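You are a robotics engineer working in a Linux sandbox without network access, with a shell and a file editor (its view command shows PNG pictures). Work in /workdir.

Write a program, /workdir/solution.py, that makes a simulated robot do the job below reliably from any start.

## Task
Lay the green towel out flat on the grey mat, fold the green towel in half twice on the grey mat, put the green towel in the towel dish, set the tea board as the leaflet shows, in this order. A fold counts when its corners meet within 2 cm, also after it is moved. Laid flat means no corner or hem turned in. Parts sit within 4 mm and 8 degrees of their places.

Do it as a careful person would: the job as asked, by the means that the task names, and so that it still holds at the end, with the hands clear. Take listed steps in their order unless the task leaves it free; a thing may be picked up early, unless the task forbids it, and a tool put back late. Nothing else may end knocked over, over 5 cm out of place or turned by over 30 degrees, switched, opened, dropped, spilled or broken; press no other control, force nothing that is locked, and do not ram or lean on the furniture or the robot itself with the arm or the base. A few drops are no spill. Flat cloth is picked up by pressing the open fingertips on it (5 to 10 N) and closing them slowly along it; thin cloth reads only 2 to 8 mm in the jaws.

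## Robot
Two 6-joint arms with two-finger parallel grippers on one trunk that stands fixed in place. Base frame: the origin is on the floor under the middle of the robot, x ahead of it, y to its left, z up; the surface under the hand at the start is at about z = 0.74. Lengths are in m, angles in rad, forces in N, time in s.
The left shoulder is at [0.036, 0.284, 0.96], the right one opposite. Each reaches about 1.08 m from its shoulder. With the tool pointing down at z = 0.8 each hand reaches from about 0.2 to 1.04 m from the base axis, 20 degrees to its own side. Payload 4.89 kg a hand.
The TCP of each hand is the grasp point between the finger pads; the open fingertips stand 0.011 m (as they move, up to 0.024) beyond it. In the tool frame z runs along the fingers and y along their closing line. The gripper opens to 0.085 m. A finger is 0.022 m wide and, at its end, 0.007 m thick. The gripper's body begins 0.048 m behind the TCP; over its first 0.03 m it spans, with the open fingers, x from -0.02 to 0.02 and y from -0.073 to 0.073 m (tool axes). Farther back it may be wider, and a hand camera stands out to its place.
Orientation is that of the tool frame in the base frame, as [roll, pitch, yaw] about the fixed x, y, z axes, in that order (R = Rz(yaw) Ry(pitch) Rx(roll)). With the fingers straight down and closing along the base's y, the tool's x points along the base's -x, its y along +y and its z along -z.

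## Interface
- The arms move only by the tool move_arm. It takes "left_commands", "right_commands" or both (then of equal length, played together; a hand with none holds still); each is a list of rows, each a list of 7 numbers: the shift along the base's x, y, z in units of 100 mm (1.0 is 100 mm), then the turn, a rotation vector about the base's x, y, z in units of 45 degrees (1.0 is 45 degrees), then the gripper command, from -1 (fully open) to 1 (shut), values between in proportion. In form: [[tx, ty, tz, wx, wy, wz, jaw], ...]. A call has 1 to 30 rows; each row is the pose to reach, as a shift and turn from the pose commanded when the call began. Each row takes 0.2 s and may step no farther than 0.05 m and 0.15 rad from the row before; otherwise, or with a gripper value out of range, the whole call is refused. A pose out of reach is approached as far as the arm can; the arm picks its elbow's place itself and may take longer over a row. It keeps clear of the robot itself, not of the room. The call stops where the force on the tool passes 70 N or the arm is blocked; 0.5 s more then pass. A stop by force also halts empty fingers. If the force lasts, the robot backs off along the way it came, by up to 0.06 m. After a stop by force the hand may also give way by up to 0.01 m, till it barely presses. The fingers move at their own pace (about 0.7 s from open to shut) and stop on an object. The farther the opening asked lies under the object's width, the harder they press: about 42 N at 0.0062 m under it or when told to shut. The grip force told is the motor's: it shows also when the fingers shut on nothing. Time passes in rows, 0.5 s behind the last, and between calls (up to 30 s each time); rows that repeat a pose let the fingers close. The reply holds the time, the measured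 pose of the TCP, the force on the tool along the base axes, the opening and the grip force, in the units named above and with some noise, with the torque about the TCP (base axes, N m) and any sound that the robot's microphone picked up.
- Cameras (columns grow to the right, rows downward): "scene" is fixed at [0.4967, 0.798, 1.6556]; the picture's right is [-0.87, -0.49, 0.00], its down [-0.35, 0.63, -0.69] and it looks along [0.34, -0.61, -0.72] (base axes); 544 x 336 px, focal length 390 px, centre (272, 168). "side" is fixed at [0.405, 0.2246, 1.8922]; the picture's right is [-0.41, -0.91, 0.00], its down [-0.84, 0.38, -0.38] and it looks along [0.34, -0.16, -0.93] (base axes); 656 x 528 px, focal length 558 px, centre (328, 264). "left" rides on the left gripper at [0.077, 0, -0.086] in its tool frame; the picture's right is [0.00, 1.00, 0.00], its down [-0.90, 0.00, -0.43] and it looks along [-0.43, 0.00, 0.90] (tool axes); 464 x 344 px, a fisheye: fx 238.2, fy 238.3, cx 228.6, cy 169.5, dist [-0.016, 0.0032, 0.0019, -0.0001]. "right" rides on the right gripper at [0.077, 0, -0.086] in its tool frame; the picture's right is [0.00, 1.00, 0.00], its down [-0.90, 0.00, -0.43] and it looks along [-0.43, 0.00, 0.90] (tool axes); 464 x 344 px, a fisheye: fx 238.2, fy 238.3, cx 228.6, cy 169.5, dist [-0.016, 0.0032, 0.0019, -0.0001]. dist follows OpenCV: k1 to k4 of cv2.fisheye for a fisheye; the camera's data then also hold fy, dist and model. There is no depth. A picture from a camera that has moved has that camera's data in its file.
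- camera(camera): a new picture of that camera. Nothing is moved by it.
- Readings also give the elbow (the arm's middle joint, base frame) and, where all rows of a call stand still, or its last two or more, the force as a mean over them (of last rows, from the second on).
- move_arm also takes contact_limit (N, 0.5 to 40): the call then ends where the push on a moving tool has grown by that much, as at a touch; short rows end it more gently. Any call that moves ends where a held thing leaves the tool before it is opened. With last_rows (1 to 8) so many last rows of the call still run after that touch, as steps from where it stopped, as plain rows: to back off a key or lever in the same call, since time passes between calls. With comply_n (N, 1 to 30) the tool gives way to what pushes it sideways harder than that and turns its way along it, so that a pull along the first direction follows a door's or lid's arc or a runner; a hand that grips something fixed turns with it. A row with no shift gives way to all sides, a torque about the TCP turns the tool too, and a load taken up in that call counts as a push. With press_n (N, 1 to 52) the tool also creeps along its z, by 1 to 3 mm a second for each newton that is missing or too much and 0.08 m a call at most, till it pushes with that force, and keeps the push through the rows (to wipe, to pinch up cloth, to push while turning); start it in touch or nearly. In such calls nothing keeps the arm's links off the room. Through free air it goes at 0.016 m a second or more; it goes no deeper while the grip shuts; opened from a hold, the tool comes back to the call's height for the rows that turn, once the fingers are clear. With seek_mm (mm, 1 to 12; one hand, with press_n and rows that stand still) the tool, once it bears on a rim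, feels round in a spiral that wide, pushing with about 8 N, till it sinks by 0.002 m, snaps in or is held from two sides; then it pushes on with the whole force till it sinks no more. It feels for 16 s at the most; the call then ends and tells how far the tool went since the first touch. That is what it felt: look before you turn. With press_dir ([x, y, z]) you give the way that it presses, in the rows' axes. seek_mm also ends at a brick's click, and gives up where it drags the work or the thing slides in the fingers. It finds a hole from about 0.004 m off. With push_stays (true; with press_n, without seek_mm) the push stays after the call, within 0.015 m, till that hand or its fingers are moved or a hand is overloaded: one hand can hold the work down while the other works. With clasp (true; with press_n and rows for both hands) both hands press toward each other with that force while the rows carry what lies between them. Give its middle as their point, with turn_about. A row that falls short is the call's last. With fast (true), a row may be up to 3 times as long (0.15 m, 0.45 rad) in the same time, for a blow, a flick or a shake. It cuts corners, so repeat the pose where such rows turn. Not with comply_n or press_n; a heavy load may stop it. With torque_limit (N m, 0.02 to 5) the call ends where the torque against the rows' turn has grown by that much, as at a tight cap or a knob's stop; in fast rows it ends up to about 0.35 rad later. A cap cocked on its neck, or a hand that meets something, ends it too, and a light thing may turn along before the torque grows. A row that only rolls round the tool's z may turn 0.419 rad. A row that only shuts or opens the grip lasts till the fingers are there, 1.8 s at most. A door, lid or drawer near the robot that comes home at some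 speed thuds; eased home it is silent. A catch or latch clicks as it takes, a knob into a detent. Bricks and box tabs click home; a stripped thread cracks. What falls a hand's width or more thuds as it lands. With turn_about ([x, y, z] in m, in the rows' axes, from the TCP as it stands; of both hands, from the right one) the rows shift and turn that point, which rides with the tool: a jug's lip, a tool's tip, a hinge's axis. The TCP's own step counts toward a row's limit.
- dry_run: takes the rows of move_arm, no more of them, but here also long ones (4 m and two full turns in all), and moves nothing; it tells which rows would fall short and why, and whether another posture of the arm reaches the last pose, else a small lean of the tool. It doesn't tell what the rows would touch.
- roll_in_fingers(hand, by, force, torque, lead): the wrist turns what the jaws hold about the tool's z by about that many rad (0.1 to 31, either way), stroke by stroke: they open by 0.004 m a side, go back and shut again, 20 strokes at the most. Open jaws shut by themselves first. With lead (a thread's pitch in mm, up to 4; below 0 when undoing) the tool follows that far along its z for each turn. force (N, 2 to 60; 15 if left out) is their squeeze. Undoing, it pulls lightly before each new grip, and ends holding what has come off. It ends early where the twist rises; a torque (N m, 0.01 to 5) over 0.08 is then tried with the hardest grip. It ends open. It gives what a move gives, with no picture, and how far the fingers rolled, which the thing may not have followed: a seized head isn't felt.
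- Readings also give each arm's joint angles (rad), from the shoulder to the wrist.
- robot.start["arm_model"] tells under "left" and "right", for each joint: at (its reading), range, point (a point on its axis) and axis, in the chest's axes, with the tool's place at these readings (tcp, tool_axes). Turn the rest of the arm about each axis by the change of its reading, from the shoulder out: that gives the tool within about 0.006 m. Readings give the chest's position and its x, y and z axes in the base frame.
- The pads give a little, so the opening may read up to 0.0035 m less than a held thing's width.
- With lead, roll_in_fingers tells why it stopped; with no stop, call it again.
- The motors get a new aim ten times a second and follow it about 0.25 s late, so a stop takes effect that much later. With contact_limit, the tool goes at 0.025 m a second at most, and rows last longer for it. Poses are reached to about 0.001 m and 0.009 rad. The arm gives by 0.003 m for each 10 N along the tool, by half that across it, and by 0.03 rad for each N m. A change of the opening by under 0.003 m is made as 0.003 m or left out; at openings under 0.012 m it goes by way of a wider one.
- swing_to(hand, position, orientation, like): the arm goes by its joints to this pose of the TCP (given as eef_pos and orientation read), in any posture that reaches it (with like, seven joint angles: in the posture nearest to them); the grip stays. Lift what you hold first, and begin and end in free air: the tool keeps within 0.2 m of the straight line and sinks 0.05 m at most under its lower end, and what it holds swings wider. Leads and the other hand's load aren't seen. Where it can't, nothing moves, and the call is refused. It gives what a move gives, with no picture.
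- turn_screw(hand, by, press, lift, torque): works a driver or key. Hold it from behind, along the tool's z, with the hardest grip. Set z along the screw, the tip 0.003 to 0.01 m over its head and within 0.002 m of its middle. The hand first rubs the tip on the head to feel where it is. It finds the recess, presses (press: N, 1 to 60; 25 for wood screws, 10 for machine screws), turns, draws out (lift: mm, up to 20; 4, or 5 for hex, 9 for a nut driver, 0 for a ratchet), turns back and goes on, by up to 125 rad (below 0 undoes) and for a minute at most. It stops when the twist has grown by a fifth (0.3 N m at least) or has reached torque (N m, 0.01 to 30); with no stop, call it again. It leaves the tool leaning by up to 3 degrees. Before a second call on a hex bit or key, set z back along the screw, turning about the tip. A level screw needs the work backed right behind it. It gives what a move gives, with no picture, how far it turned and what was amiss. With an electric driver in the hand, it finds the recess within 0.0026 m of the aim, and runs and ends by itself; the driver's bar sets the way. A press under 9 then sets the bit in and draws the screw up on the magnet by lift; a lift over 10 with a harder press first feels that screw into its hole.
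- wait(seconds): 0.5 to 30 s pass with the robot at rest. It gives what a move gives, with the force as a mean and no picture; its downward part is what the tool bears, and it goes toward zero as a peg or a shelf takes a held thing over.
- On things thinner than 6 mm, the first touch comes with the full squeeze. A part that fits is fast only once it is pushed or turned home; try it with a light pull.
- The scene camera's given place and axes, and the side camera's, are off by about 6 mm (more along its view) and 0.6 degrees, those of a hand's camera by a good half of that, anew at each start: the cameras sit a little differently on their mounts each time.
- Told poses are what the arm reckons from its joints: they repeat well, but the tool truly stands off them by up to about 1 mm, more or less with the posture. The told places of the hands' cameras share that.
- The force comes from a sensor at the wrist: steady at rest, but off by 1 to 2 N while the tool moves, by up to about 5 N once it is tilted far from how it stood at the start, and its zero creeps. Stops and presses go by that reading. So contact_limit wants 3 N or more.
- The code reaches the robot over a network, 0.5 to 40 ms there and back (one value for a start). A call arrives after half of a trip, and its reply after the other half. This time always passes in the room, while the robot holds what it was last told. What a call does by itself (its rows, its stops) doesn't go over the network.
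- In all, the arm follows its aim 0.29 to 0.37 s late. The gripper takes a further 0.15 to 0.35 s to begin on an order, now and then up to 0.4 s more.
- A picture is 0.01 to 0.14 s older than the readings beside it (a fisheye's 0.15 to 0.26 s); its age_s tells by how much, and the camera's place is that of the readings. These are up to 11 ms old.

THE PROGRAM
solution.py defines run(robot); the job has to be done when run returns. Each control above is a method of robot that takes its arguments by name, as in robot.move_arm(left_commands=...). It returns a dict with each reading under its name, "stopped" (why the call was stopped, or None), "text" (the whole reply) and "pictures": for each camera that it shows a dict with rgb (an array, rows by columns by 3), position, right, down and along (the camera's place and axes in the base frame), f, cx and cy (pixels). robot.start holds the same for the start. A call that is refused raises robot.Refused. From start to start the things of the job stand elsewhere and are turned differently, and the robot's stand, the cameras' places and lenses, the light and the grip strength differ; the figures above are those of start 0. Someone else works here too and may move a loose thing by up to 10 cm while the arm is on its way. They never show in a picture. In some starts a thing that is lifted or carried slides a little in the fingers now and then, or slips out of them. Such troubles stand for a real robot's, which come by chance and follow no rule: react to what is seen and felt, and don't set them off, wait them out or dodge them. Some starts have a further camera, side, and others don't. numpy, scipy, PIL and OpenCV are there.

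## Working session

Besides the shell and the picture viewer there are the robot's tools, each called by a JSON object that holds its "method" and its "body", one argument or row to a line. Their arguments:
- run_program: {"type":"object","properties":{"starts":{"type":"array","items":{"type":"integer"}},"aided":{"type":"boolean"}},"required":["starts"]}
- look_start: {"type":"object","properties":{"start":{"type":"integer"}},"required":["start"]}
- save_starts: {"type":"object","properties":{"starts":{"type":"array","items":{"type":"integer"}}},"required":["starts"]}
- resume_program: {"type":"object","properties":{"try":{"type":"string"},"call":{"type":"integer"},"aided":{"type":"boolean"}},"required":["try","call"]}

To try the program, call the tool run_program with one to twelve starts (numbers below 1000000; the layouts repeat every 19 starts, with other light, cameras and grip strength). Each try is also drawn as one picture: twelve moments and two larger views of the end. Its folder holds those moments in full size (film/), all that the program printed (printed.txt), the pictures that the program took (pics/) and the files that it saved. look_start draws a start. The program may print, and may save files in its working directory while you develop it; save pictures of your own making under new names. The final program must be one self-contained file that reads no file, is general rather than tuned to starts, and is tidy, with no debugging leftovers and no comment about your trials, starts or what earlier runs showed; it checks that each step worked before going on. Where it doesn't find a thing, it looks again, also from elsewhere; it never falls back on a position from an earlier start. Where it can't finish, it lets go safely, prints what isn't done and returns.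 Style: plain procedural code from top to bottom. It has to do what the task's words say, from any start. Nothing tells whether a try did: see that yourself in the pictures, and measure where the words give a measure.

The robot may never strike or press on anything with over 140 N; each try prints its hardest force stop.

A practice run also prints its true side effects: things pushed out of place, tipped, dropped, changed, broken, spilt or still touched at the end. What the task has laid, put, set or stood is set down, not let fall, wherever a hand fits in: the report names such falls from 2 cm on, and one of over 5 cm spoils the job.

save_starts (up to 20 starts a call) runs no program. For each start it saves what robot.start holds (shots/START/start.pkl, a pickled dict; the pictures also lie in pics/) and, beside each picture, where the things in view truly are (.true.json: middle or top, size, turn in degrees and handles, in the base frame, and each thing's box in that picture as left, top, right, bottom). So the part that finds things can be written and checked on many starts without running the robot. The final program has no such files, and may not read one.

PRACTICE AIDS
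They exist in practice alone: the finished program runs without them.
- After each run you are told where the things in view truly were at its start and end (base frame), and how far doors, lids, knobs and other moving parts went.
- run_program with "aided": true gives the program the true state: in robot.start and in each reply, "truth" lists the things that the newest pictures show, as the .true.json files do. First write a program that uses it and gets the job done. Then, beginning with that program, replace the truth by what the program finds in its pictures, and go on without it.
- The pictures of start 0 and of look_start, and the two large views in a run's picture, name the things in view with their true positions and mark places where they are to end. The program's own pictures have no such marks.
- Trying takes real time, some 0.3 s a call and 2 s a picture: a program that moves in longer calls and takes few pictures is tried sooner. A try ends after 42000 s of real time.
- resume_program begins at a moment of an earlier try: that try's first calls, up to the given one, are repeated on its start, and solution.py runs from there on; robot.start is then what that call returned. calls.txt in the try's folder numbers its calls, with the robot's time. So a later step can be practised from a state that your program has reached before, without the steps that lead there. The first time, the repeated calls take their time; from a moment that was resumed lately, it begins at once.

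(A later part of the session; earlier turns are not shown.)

```bash
cd /workdir && ls && cat mk.sh tl.sh lg.sh && wc -l dev/*.py && cat dev/lib.py
```

```text
__pycache__
dev
lg.sh
mk.sh
montage.py
pics
runs
shots
solution.py
start0
tl.sh
v
#!/bin/bash
cd /workdir; cat dev/lib.py dev/see.py dev/dbg.py "$@" > solution.py; python3 -m py_compile solution.py
#!/bin/bash
# tl.sh RUN START [regex]: the tea log in short
grep -vE "towel|^mat|^calib|^board|^dish" runs/$1_start$2/log.txt | sed -E 's/wall=[0-9]+//; s/\| l \[[^|]*//; s/ +/ /g' | grep -E "${3:-.}" | cut -c1-${4:-150}
#!/bin/bash
# lg.sh run "starts" pattern : compact log lines
for s in $2; do echo "== $s"; grep -E "$3" /workdir/runs/$1_start$s/log.txt | sed -E 's/F\[[^]]*\]//g; s/ wall=[0-9]+//; s/([0-9]\.[0-9]{3})[0-9]+(,|\])/\1\2/g; s/  +/ /g; s/0\./\./g' | cut -c1-${4:-170}; done
   44 dev/dbg.py
   28 dev/e11.py
   10 dev/e12.py
   25 dev/e13.py
   27 dev/e14.py
   12 dev/e19.py
   24 dev/e20.py
   14 dev/e21.py
   21 dev/evtip.py
  116 dev/f5.py
   54 dev/fake.py
  314 dev/fl.py
  280 dev/lib.py
   14 dev/mv.py
   50 dev/off.py
    6 dev/pv.py
  223 dev/see.py
   15 dev/sm.py
    5 dev/st.py
   16 dev/state.py
   35 dev/stub.py
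   12 dev/sv.py
  238 dev/tea.py
   85 dev/tsee.py
   11 dev/zoom.py
 1679 total
import re

import numpy as np
import cv2
from scipy import ndimage, optimize
from scipy.spatial.transform import Rotation as Rot

HANDS = ("left", "right")
DOWN = np.diag([-1.0, 1.0, -1.0])
UP = np.array([0.0, 0.0, 1.0])
TOP = 0.741
MAT = 0.42
DISH = 0.205
TOWEL = 0.317
BOARD = (0.176, 0.138)
TABLE = 0.74
BOARD_TOP = 0.756
S = {}


class Trouble(Exception):
    """A step did not go as it should."""


def V(*a):
    return np.array(a, float)


def flat(a):
    return V(np.cos(a), np.sin(a), 0)


def lifted(p, z=0.0):
    return V(p[0], p[1], z)


def angle(v):
    return np.arctan2(v[1], v[0])


def wrap(a):
    return (a + np.pi) % (2 * np.pi) - np.pi


def unit(v):
    v = np.asarray(v, float)
    return v / (np.linalg.norm(v) + 1e-12)


def turn(axis, angle):
    return Rot.from_rotvec(unit(axis) * angle).as_matrix()


def tool(yaw=0.0, lean=0.0, toward=0.0):
    """Fingers down, turned by yaw, then leaned so that they point toward that heading."""
    return turn([np.sin(toward), -np.cos(toward), 0], lean) @ turn([0, 0, 1], yaw) @ DOWN


def begin(robot):
    S.update(robot=robot, now=robot.start, jaw={}, fix={h: np.zeros(6) for h in HANDS})
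    for h in HANDS:
        w = robot.start[h + "_gripper_width"]
        S["jaw"][h] = 0.0 if w < 0.015 else w


def pose(h):
    r = S["now"]
    return np.array(r[h + "_eef_pos"]), Rot.from_euler("xyz", r[h + "_orientation"]).as_matrix()


def note(r):
    S["now"] = r
    return r


def rows_for(h, path):
    p0, R0 = pose(h)
    return [[*((p - p0) / 0.1), *(Rot.from_matrix(R @ R0.T).as_rotvec() / (np.pi / 4)),
             float(np.clip(1 - 2 * w / 0.085, -1, 1))] for p, R, w in path]


def between(h, a, b, t, twist=0.0):
    rv = Rot.from_matrix(b[1] @ a[1].T).as_rotvec()
    return (a[0] + (b[0] - a[0]) * t, Rot.from_rotvec(rv * t).as_matrix() @ a[1] @ turn([0, 0, 1], twist * t),
            a[2] + (b[2] - a[2]) * t)


def unwinding(h, a, b):
    """The whole turn about the tool's z, if any, that keeps the last joint off its stop between two poses."""
    rolls = [links(h, *between(h, a, b, t)[:2])["roll"] for t in np.linspace(0, 1, 9)]
    return np.unwrap(rolls)[-1] - rolls[-1]


def move(left=None, right=None, step=0.045, spin=0.14, hold=0, **opts):
    """Each hand gets a list of waypoints (p, R, opening); None entries keep the last."""
    goals = {h: g for h, g in (("left", left), ("right", right)) if g is not None}
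    goals = {h: (g if isinstance(g, list) else [g]) for h, g in goals.items()}
    last = {h: (*pose(h), S["jaw"][h]) for h in goals}
    paths = {h: [] for h in goals}
    for k in range(max(map(len, goals.values()))):
        nxt, twist, n = {}, {}, 1
        for h, g in goals.items():
            w = tuple(g[min(k, len(g) - 1)]) + (None,) * 3
            nxt[h] = tuple(last[h][i] if w[i] is None else w[i] for i in range(3))
            twist[h] = unwinding(h, last[h], nxt[h])
            turned = between(h, last[h], nxt[h], 0.01, twist[h])[1] @ last[h][1].T
            n = max(n, np.linalg.norm(nxt[h][0] - last[h][0]) / step, 100 * Rot.from_matrix(turned).magnitude() / spin)
        n = int(np.ceil(n))
        for h in goals:
            paths[h] += [between(h, last[h], nxt[h], t, twist[h]) for t in np.arange(1, n + 1) / n]
        last = nxt
    for h in goals:
        paths[h] += [paths[h][-1]] * hold
    for h in goals:
        for p, R, _ in paths[h]:
            if not feasible(h, p, R, -0.003):
                log("INFEASIBLE", h, p.round(3), {k: np.round(v, 3).tolist() for k, v in links(h, p, R).items() if k not in ("elbow", "across")})
                raise Trouble("a place is out of the " + h + " arm's reach")
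    for first in range(0, len(paths[h]), 30):
        rows = {h: paths[h][first:first + 30] for h in goals}
        gripped = [h for h in goals if squeezes(h) and 0 < S["jaw"][h] == rows[h][-1][2]]
        r = note(S["robot"].move_arm(**{h + "_commands": rows_for(h, rows[h]) for h in goals}, **opts))
        why = r["stopped"] or ""
        row = re.search(r"row (\d+)", why)
        last = (int(row[1]) if row else len(rows[h])) - 1
        S["jaw"].update({h: rows[h][last][2] for h in goals})
        if not all(map(squeezes, gripped)):
            say("LOST")
            raise Trouble("a thing slipped out of the fingers")
        if "left the tool" in why:
            say("flicker")
            return move(**{h: paths[h][first + last:] for h in goals}, step=step, spin=spin, **opts)
        if why and "contact_limit" in opts:
            break
        if why or "out of reach" in r["text"]:
            say("STOPPED")
            raise Trouble(why or "an arm fell short")
    return r


def go(h, *way, **opts):
    return move(**{h: list(way)}, **opts)


def shot(h, name=""):
    return corrected(S["robot"].camera(camera=h)["pictures"][h], S["fix"][h])


def axes(pic):
    return np.array([pic["right"], pic["down"], pic["along"]], float)


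def project(pic, P):
    q = (np.asarray(P, float) - pic["position"]) @ axes(pic).T
    if "dist" not in pic:
        return q[..., :2] / np.maximum(q[..., 2:], 1e-6) * pic["f"] + [pic["cx"], pic["cy"]]
    r = np.hypot(q[..., 0], q[..., 1]) + 1e-12
    t = np.arctan2(r, q[..., 2])
    d = t * (1 + sum(k * t ** (2 * i + 2) for i, k in enumerate(pic["dist"]))) / r
    return q[..., :2] * d[..., None] * [pic["f"], pic["fy"]] + [pic["cx"], pic["cy"]]


def rays(pic, uv):
    m = (np.asarray(uv, float) - [pic["cx"], pic["cy"]]) / [pic["f"], pic.get("fy", pic["f"])]
    if "dist" not in pic:
        q = np.concatenate([m, np.ones_like(m[..., :1])], -1)
    else:
        d = np.linalg.norm(m, axis=-1, keepdims=True) + 1e-12
        t = d
        for _ in range(5):
            t = d / (1 + sum(k * t ** (2 * i + 2) for i, k in enumerate(pic["dist"])))
        q = np.concatenate([m / d * np.sin(t), np.cos(t)], -1)
    q = q @ axes(pic)
    return q / np.linalg.norm(q, axis=-1, keepdims=True)


def on_plane(pic, uv, z):
    d = rays(pic, uv)
    return pic["position"] + d * ((z - pic["position"][2]) / d[..., 2:])


def links(h, p, R):
    """Elbow, forearm end and wrist centre for a tool pose, the reach to spare and the last joint's turn."""
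    model = S["robot"].start["arm_model"][h]
    base = np.array(model["point"][0]) + S["robot"].start["chest position"]
    side = 1.0 if h == "right" else -1.0
    wrist = p - 0.242 * R[:, 2]
    d = wrist - base
    a = np.arctan2(d[1], d[0]) - side * np.arcsin(min(1.0, 0.134 / np.hypot(d[0], d[1])))
    out, across = np.array([np.cos(a), np.sin(a), 0]), np.array([-np.sin(a), np.cos(a), 0])
    u = unit(np.cross(R[:, 2], across))
    end = wrist - 0.1 * u - side * 0.134 * across
    r, z = (end - base) @ out, (end - base)[2]
    far = np.hypot(r, z)
    rise = np.arctan2(z, r) + np.arccos(np.clip((far ** 2 + 0.425 ** 2 - 0.392 ** 2) / (0.85 * far), -1, 1))
    elbow = base + 0.425 * (np.cos(rise) * out + [0, 0, np.sin(rise)])
    bend = np.arctan2(u[2], u @ out) - np.arctan2((end - elbow)[2], (end - elbow) @ out)
    return dict(elbow=elbow, end=end, wrist=wrist, across=side * across, spare=0.817 - far, bend=bend,
                roll=np.arctan2(-R[:, 1] @ u, -R[:, 0] @ u), skew=abs(R[:, 2] @ across))


def feasible(h, p, R, spare=0.015):
    k = links(h, p, R)
    clear = all(k[j][2] > 0.872 - max(0, 0.565 - k[j][0]) for j in ("end", "wrist"))
    return clear and k["spare"] > spare and k["skew"] < 0.93 and abs(k["roll"]) < 3.03 and k["bend"] < 3.12 - 3 * spare


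def width(h):
    return S["now"][h + "_gripper_width"]


def squeezes(h):
    return S["now"][h + "_finger_force"] > 4


def heading(h, p):
    """The direction in which the arm stretches to reach p."""
    base = np.array(S["robot"].start["arm_model"][h]["point"][0]) + S["robot"].start["chest position"]
    d = (p - base)[:2]
    return angle(d) + (1 if h == "left" else -1) * np.arcsin(0.134 / np.linalg.norm(d))


def point(head, lean, roll=0.0):
    """Fingers leaned from straight down toward a heading, then rolled about their own line."""
    return tool(head, lean, head) @ turn(UP, roll)


def upright(h, p, yaw, level=0.62, spare=0.016, least=0.0):
    """Fingers down and turned by yaw; leaned only as far as the reach needs, up to level about their closing line."""
    out = flat(heading(h, p))
    side = flat(yaw) * (1 if flat(yaw) @ out > 0 else -1)
    for k in np.arange(least, 1.2, 0.02):
        R = turn(np.cross(out, UP), max(0, k - level)) @ tool(yaw, min(k, level), angle(side))
        if links(h, over(p, R, 0.0), R)["spare"] > spare:
            break
    return R


def tip_length(opening):
    """How far the fingertips stand beyond the TCP."""
    return 0.024 - 0.05715 * (1 - np.sqrt(1 - ((opening / 2 - 0.0054) / 0.05715) ** 2))


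def fingertips(h):
    p, R = pose(h)
    return p + R[:, 2] * tip_length(min(width(h), 0.085))


def over(p, R, opening):
    """The TCP's place at which the lowest point between the fingertips is at p."""
    return p - R[:, 2] * tip_length(opening) - R[:, 0] * 0.011 * np.clip(-R[2, 0] * 10, -1, 1)


def resting(p, R, opening=0.0):
    """The waypoint that brings the lower fingertip to p's height."""
    return over(p + UP * abs(R[2, 1]) * (opening / 2 + 0.007), R, opening), R, opening


def tips(h, p, yaw, opening=0.0, **leaning):
    """The waypoint that brings the fingertips to p, as upright as the reach allows."""
    return resting(p, upright(h, p, yaw, **leaning), opening)


def at_height(h, z):
    """The waypoint straight over or under the hand at that height, drawn in as far as the reach needs."""
    p, R = pose(h)
    p = lifted(p, z)
    while links(h, p, R)["spare"] < 0.005:
        p = p - 0.004 * flat(heading(h, p))
    return (p,)


def above(h, z):
    return at_height(h, max(pose(h)[0][2], z))


def wrench(h):
    """The force on the tool, and the torque about the middle between the fingertips."""
    force, torque = (V(*S["now"][h + key]) for key in ("_wrist_force", "_torque"))
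    return force, torque - np.cross(fingertips(h) - pose(h)[0], force)
```

```bash
cd /workdir && cat dev/tea.py dev/e21.py
```

```text
# Each tea thing: its width and height where it is gripped, how far the fingertips reach under that, its radius and its height.
GRIPS = {"teapot": (0.058, 0.027, 0.016, 0.03, 0.052), "strainer": (0.041, 0.034, 0.013, 0.021, 0.039),
         "lid": (0.013, 0.025, 0.0085, 0.022, 0.032), "cup": (0.046, 0.032, 0.02, 0.023, 0.034)}
# The leaflet's steps: the thing, its place on the board, the height of its foot there, what it sits on and the foot of that.
SETTING = (("teapot", (0, 0.0355), BOARD_TOP, "big ring", BOARD_TOP), ("strainer", (0, 0.0355), 0.7785, "teapot", BOARD_TOP),
           ("lid", (0, 0.0355), 0.81, "strainer", 0.7785), ("cup", (0, -0.041), BOARD_TOP, "small ring", BOARD_TOP),
           ("cup", (0.061, -0.041), BOARD_TOP, "small ring", BOARD_TOP), ("cup", (-0.061, -0.041), BOARD_TOP, "small ring", BOARD_TOP))


def facing(yaw, lean):
    """The tool's axes with the camera on the side of yaw and the fingers leaned that way."""
    return tool(yaw + np.pi, lean, yaw)


def gripping(kind, place, yaw, lean):
    span, height, depth = GRIPS[kind][:3]
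    R = facing(yaw, lean)
    return place + height * UP + R[:, 2] * ((depth - 0.007 * np.sin(lean)) / np.cos(lean) - tip_length(span)), R


def looking(kind, place, yaw):
    """The waypoint that brings the camera straight over a thing."""
    R = facing(yaw, 0.2)
    return place + (LOOKS[kind][0] + 0.235) * UP - R @ [0.077, 0, -0.086], R


def within_reach(p, R):
    """The right arm gets there, and its forearm stays over this table wherever it is low."""
    end = links("right", p, R)["end"]
    return feasible("right", p, R, 0.008) and (end[1] > S["side"] - 0.005 or end[2] > 1.07)


def posts(kind, place, spout=0.0):
    """Upright cylinders (x, y, top, radius) that enclose a tea thing."""
    radius, top = GRIPS[kind][3:]
    arms = [place + k * flat(spout) for k in (-0.048, -0.038, 0.038, 0.048)] if kind == "teapot" else []
    return [(*place[:2], place[2] + top, radius)] + [(*p[:2], place[2] + top, 0.007) for p in arms]


def slab(middle, R, size, top):
    """Upright cylinders that fill a flat box."""
    return [(*(middle + R @ [u, v, 0])[:2], top, 0.012) for u in np.linspace(-1, 1, 11) * (size[0] / 2 - 0.01)
            for v in np.linspace(-1, 1, 11) * (size[1] / 2 - 0.01)]


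def hand_points(p, R, opening):
    """Points on the outside of the fingers, the gripper's body and the camera."""
    tip, half = tip_length(opening), opening / 2
    finger = ((half, tip), (half + 0.008, tip), (half + 0.009, tip - 0.02), (half + 0.016, tip - 0.035), (half + 0.031, tip - 0.055), (0.07, -0.08))
    body = ((-0.02, -0.048), (-0.04, -0.08), (-0.04, -0.12), (0.05, -0.065), (0.075, -0.06), (0.1, -0.07))
    points = [(x, side * y, z) for x in (-0.012, 0, 0.012) for side in (-1, 1) for y, z in finger]
    return p + np.array(points + [(x, y, z) for y in (-0.025, 0, 0.025) for x, z in body]) @ R.T


def gaps(points, obstacles):
    """How far each point is beside each obstacle, and how far over it."""
    obstacles = np.array(obstacles)
    return np.linalg.norm(points[:, None, :2] - obstacles[:, :2], axis=-1) - obstacles[:, 3], points[:, None, 2] - obstacles[:, 2]


def carrying(kind, source, goal, yaws, lean, obstacles):
    """Waypoints that take the held thing, upright, clear over whatever is in its way."""
    count = 3 + int(max(np.linalg.norm(goal - source) / 0.02, abs(yaws[1] - yaws[0]) / 0.13))
    ring = (0.055 if kind == "teapot" else 0.023) * np.array([k * flat(a) for a in np.arange(0, 6.2, 0.4) for k in (0.5, 1)])
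    way, rises = [], []
    for place, yaw in zip(np.linspace(lifted(source, TABLE), lifted(goal, TABLE), count), np.linspace(*yaws, count)):
        way.append(gripping(kind, place, yaw, lean))
        beside, higher = gaps(np.r_[hand_points(*way[-1], GRIPS[kind][0]), place + ring], obstacles)
        rises.append(0.012 - higher[beside < 0.01].min(initial=0))
    return [(p + rise * UP, R) for (p, R), rise in zip(way, ndimage.maximum_filter1d(rises, 3))]


def choose_grip(kind, source, base, seat, goal, obstacles, stack, spouts):
    """The hand's yaw at the source and at the goal, and its lean, that leave the most room."""
    def room(place, shown, at, yaw, lean):
        p, R = gripping(kind, place, yaw, lean)
        free = 0.2 < yaw - heading("right", place) < 2 * np.pi - 0.2
        if not (free and within_reach(p, R) and within_reach(*looking(shown, at, yaw))):
            return -1.0
        return min(0.012, np.maximum(*gaps(hand_points(p, R, GRIPS[kind][0] + 0.012), obstacles)).min())

    options, yaws = [], np.arange(0, 7.1, 0.13)
    for lean in (0.0, 0.1, 0.2, 0.3, 0.4, 0.5, 0.6):
        ends = {yaw: room(goal, seat, base, yaw, lean) for yaw in yaws} if not spouts else None
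        for yaw in yaws:
            first, skew = room(source, kind, source, yaw, lean), abs(np.sin(yaw - spouts[0])) if spouts else 0.0
            if first < 0.001 or skew > 0.65:
                continue
            if spouts:
                ends = {end: room(goal, seat, base, end, lean) for end in yaw + wrap(spouts[1] - spouts[0]) + V(-2, 0, 2) * np.pi}
            options += [(min(first, last) + 0.2 * (first + last) - 0.012 * lean - 0.003 * skew - 0.0005 * abs(end - yaw), yaw, end, lean)
                        for end, last in ends.items() if last > 0.001]
    for score, yaw, end, lean in sorted(options, reverse=True)[:300]:
        way = carrying(kind, source, goal, (yaw, end), lean, obstacles + stack)
        if all(within_reach(*w) for w in way + [(way[-1][0] + 0.05 * UP, way[-1][1])]):
            log("   grip", kind, "yaw %.2f -> %.2f lean %.1f room %.4f %.4f" % (yaw, end, lean, room(source, kind, source, yaw, lean), room(goal, seat, base, end, lean)))
            return yaw, end, lean
    raise Trouble("the hand has no room to grip the " + kind)


def look_for(kind, place, yaw):
    """Looks closely at a thing that should be at that place. Gives its exact middle and the picture."""
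    go("right", above("right", 0.89), looking(kind, place, yaw), hold=2)
    pic = shot("right", "close_" + kind.replace(" ", "_"))
    found = find_round(pic, kind, place, place[2], 0.012)
    if not found:
        raise Trouble("the " + kind + " is not where it should be")
    seen = centred(pic, kind, found[0])
    compare(pic, kind, seen, spout_heading(pic, seen) if kind == "teapot" else None)
    return seen, pic


def survey_tea(done):
    """Looks over the tea things, from further places if any is missing. Gives the board and the things that are not yet set."""
    board, things = None, {}
    taken = {k: [at for name, at, *_ in done if name == k] for k in GRIPS}
    loose = {k: sum(name == k for name, *_ in SETTING) - len(taken[k]) for k in GRIPS}
    for x, y, z in ((-0.06, -0.47, 0.28), (-0.1, -0.4, 0.24), (-0.02, -0.55, 0.3), (-0.08, -0.3, 0.3)):
        go("right", above("right", 0.92), (on_mat(x, y, z), facing(np.pi, 0.05), 0.085), hold=2)
        pic = shot("right", "tea")
        board = board or board_frame(pic, on_mat(-0.1, -0.3))
        if board is None:
            continue
        for k in GRIPS:
            for foot in (TABLE, BOARD_TOP):
                for p in find_round(pic, k, on_mat(-0.06, -0.42), foot, 0.3) if len(things.setdefault(k, [])) < loose[k] else []:
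                    at = ((p - board[0]) @ board[1])[:2]
                    new = all(np.linalg.norm(p - q) > 0.03 for q, _ in things[k]) and all(np.linalg.norm(at - t) > 0.02 for t in taken[k])
                    if new and (abs(at) < V(*BOARD) / 2).all() == (foot > TABLE) and len(things[k]) < loose[k]:
                        things[k].append((p, spout_heading(pic, centred(pic, k, p)) if k == "teapot" else 0.0))
        if all(len(things[k]) == loose[k] for k in GRIPS):
            return board, things
    raise Trouble("the " + (next(k for k in GRIPS if len(things[k]) < loose[k]) if board else "tea board") + " was not found")


def true_camera():
    """Two opposite looks at the teapot show by how much the right camera's place is still off."""
    place = survey_tea([])[1]["teapot"][0][0]
    yaws = [a for a in np.arange(0.8, 3.0, 0.2) if all(within_reach(*looking("teapot", place, a + k)) for k in (0, np.pi))]
    if yaws:
        (first, pic), (second, _) = (look_for("teapot", place, min(yaws, key=lambda a: abs(a - 1.8)) + k) for k in (0, np.pi))
        S["fix"]["right"][:3] += axes(pic) @ (second - first) / 2


def take_part(kind, place, yaw, lean):
    """Grips a tea thing, after a last look that it still stands there."""
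    p, R = gripping(kind, place, yaw, lean)
    span, height, depth, _, top = GRIPS[kind]
    go("right", (lifted(p, pose("right")[0][2]), R, 0.085), (p + (top - height + depth + 0.02) * UP,), hold=2)
    if not find_round(shot("right", "hover_" + kind), kind, place, place[2], 0.005, 0.5):
        raise Trouble("the " + kind + " has been moved")
    go("right", (None, None, max(0.03, span + 0.012)))
    if go("right", (p,), step=0.005, hold=2, contact_limit=5)["stopped"]:
        raise Trouble("the fingers met something beside the " + kind)
    go("right", (p, R, span - 0.007), hold=4); say("gripped")
    if not squeezes("right"):
        raise Trouble("the fingers missed the " + kind)


def lower_part(p, R, under):
    """Lowers the held thing till it bears, to that far under p at most. Gives how far over p the hand is then, and the push on it."""
    go("right", (lifted(p, pose("right")[0][2]), R), hold=3)
    free = wrench("right")
    for _ in range(4):
        stopped = go("right", (p - under * UP,), step=0.0015, contact_limit=3.5)["stopped"]
        go("right", (None,), hold=2)
        force, torque = (now - before for now, before in zip(wrench("right"), free))
        high = pose("right")[0][2] - p[2]
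        log("   lowered high %.4f" % high, "force", force.round(1), "torque", torque.round(3), "w", width("right"), S["now"]["right_finger_force"])
        if not stopped or force[2] > 1.5 or high < 0.0025:
            break
    return high, torque


def let_go():
    """The fingers open a little and rise off the thing."""
    go("right", (None, None, min(0.085, width("right") + 0.012)), hold=4)
    go("right", above("right", pose("right")[0][2] + 0.045), step=0.015)


def set_part(step):
    """Does one step of the leaflet, and checks that the thing then sits in its place."""
    kind, spot, foot, seat, seat_foot = SETTING[step]
    (middle, frame), things = survey_tea(SETTING[:step])
    source, spout = things[kind].pop(np.argmax([p[1] for p, _ in things[kind]]))
    base, wanted = lifted(middle + frame @ lifted(spot), seat_foot), angle(-frame[:, 0])
    obstacles = slab(middle, frame, BOARD, BOARD_TOP + 0.005) + slab(*S["dish"], (DISH, DISH), TABLE + 0.03)
    obstacles += [post for k in things for p, a in things[k] for post in posts(k, p, a)]
    stack = [post for k, at, z, _, _ in SETTING[:step] for post in posts(k, lifted(middle + frame @ lifted(at), z), wanted)]
    yaw, end, lean = choose_grip(kind, source, base, seat, lifted(base, foot), obstacles + (stack if kind == "cup" else []), stack,
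                                 (spout, wanted) if kind == "teapot" else None)
    goal = lifted(look_for(seat, base, end)[0], foot)
    source, pic = look_for(kind, source, yaw)
    turned = wrap(spout_heading(pic, source) - spout) if kind == "teapot" else 0.0
    if abs(turned) > 0.15:
        raise Trouble("the teapot has been turned")
    way = carrying(kind, source, goal, (yaw, end - turned), lean, obstacles + stack)
    take_part(kind, source, yaw, lean)
    go("right", *way, step=0.025, hold=1); say("carried")
    board = find_board(shot("right", "over_" + kind), middle)
    log("   board moved", None if board is None else ((board[0] - middle) * 1000).round())
    # The fingertips reach under the strainer's collar, so it sinks the last bit into the teapot by itself.
    short = 0.0095 * (kind == "strainer")
    p, R = gripping(kind, goal + short * UP + turn(UP, end) @ S["nudge"], end - turned, lean)
    high, torque = lower_part(p, R, 0.008 * (not short)) if board and np.linalg.norm(board[0] - middle) < 0.015 else (1.0, np.zeros(3))
    if abs(high) > 0.003:
        S["nudge"] = S["nudge"] - 0.0012 * turn(UP, -end) @ unit(np.cross(UP, torque))
        go("right", (lifted(pose("right")[0], way[-1][0][2]),), *way[::-1], step=0.025)
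        lower_part(*gripping(kind, source, yaw, lean), 0.008)
        raise Trouble("the " + kind + " did not go into its place")
    let_go()
    sits, pic = look_for(kind, goal, end)
    turned = wrap(spout_heading(pic, sits) - wanted) if step < 3 else 0.0
    log("   SITS", kind, ((sits - goal)[:2] * 1000).round(1), "turned %.1f" % np.degrees(turned))
    if np.linalg.norm(sits - goal) > (0.0027 if foot == BOARD_TOP else 0.005) or kind == "teapot" and abs(turned) > 0.08:
        raise Trouble("the " + kind + " does not sit in its place")


def persist(job, tries, *args):
    """Does a job, and does it over after letting go if it goes wrong."""
    for attempt in range(tries):
        try:
            return job(*args)
        except Trouble as trouble:
            log("   AGAIN", trouble)
            let_go()
            if attempt == tries - 1:
                raise


def set_board():
    persist(true_camera, 3)
    for step in range(len(SETTING)):
        log("STEP", step)
        S["nudge"] = np.zeros(3)
        persist(set_part, 7, step)

def run(robot):
    begin(robot)
    try:
        locate_mat()
        go("left", (on_mat(-0.3, 0.15, 0.38), point(-0.1, 0.5)))
        go("right", above("right", 0.95), (on_mat(-0.06, -0.47, 0.28), facing(np.pi, 0.05), 0.085), hold=2)
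        d = find_dish(shot("right", "dish"), on_mat(0.05, -0.3))
        S["dish"] = d[0], turn(UP, d[1])
        set_board()
        go("right", above("right", 0.95), (on_mat(-0.06, -0.4, 0.24), facing(np.pi, 0.05), 0.085), hold=2)
        p = shot("right", "end"); say("end")
    except Trouble as e:
        log("TROUBLE", e); print("trouble", e)
```

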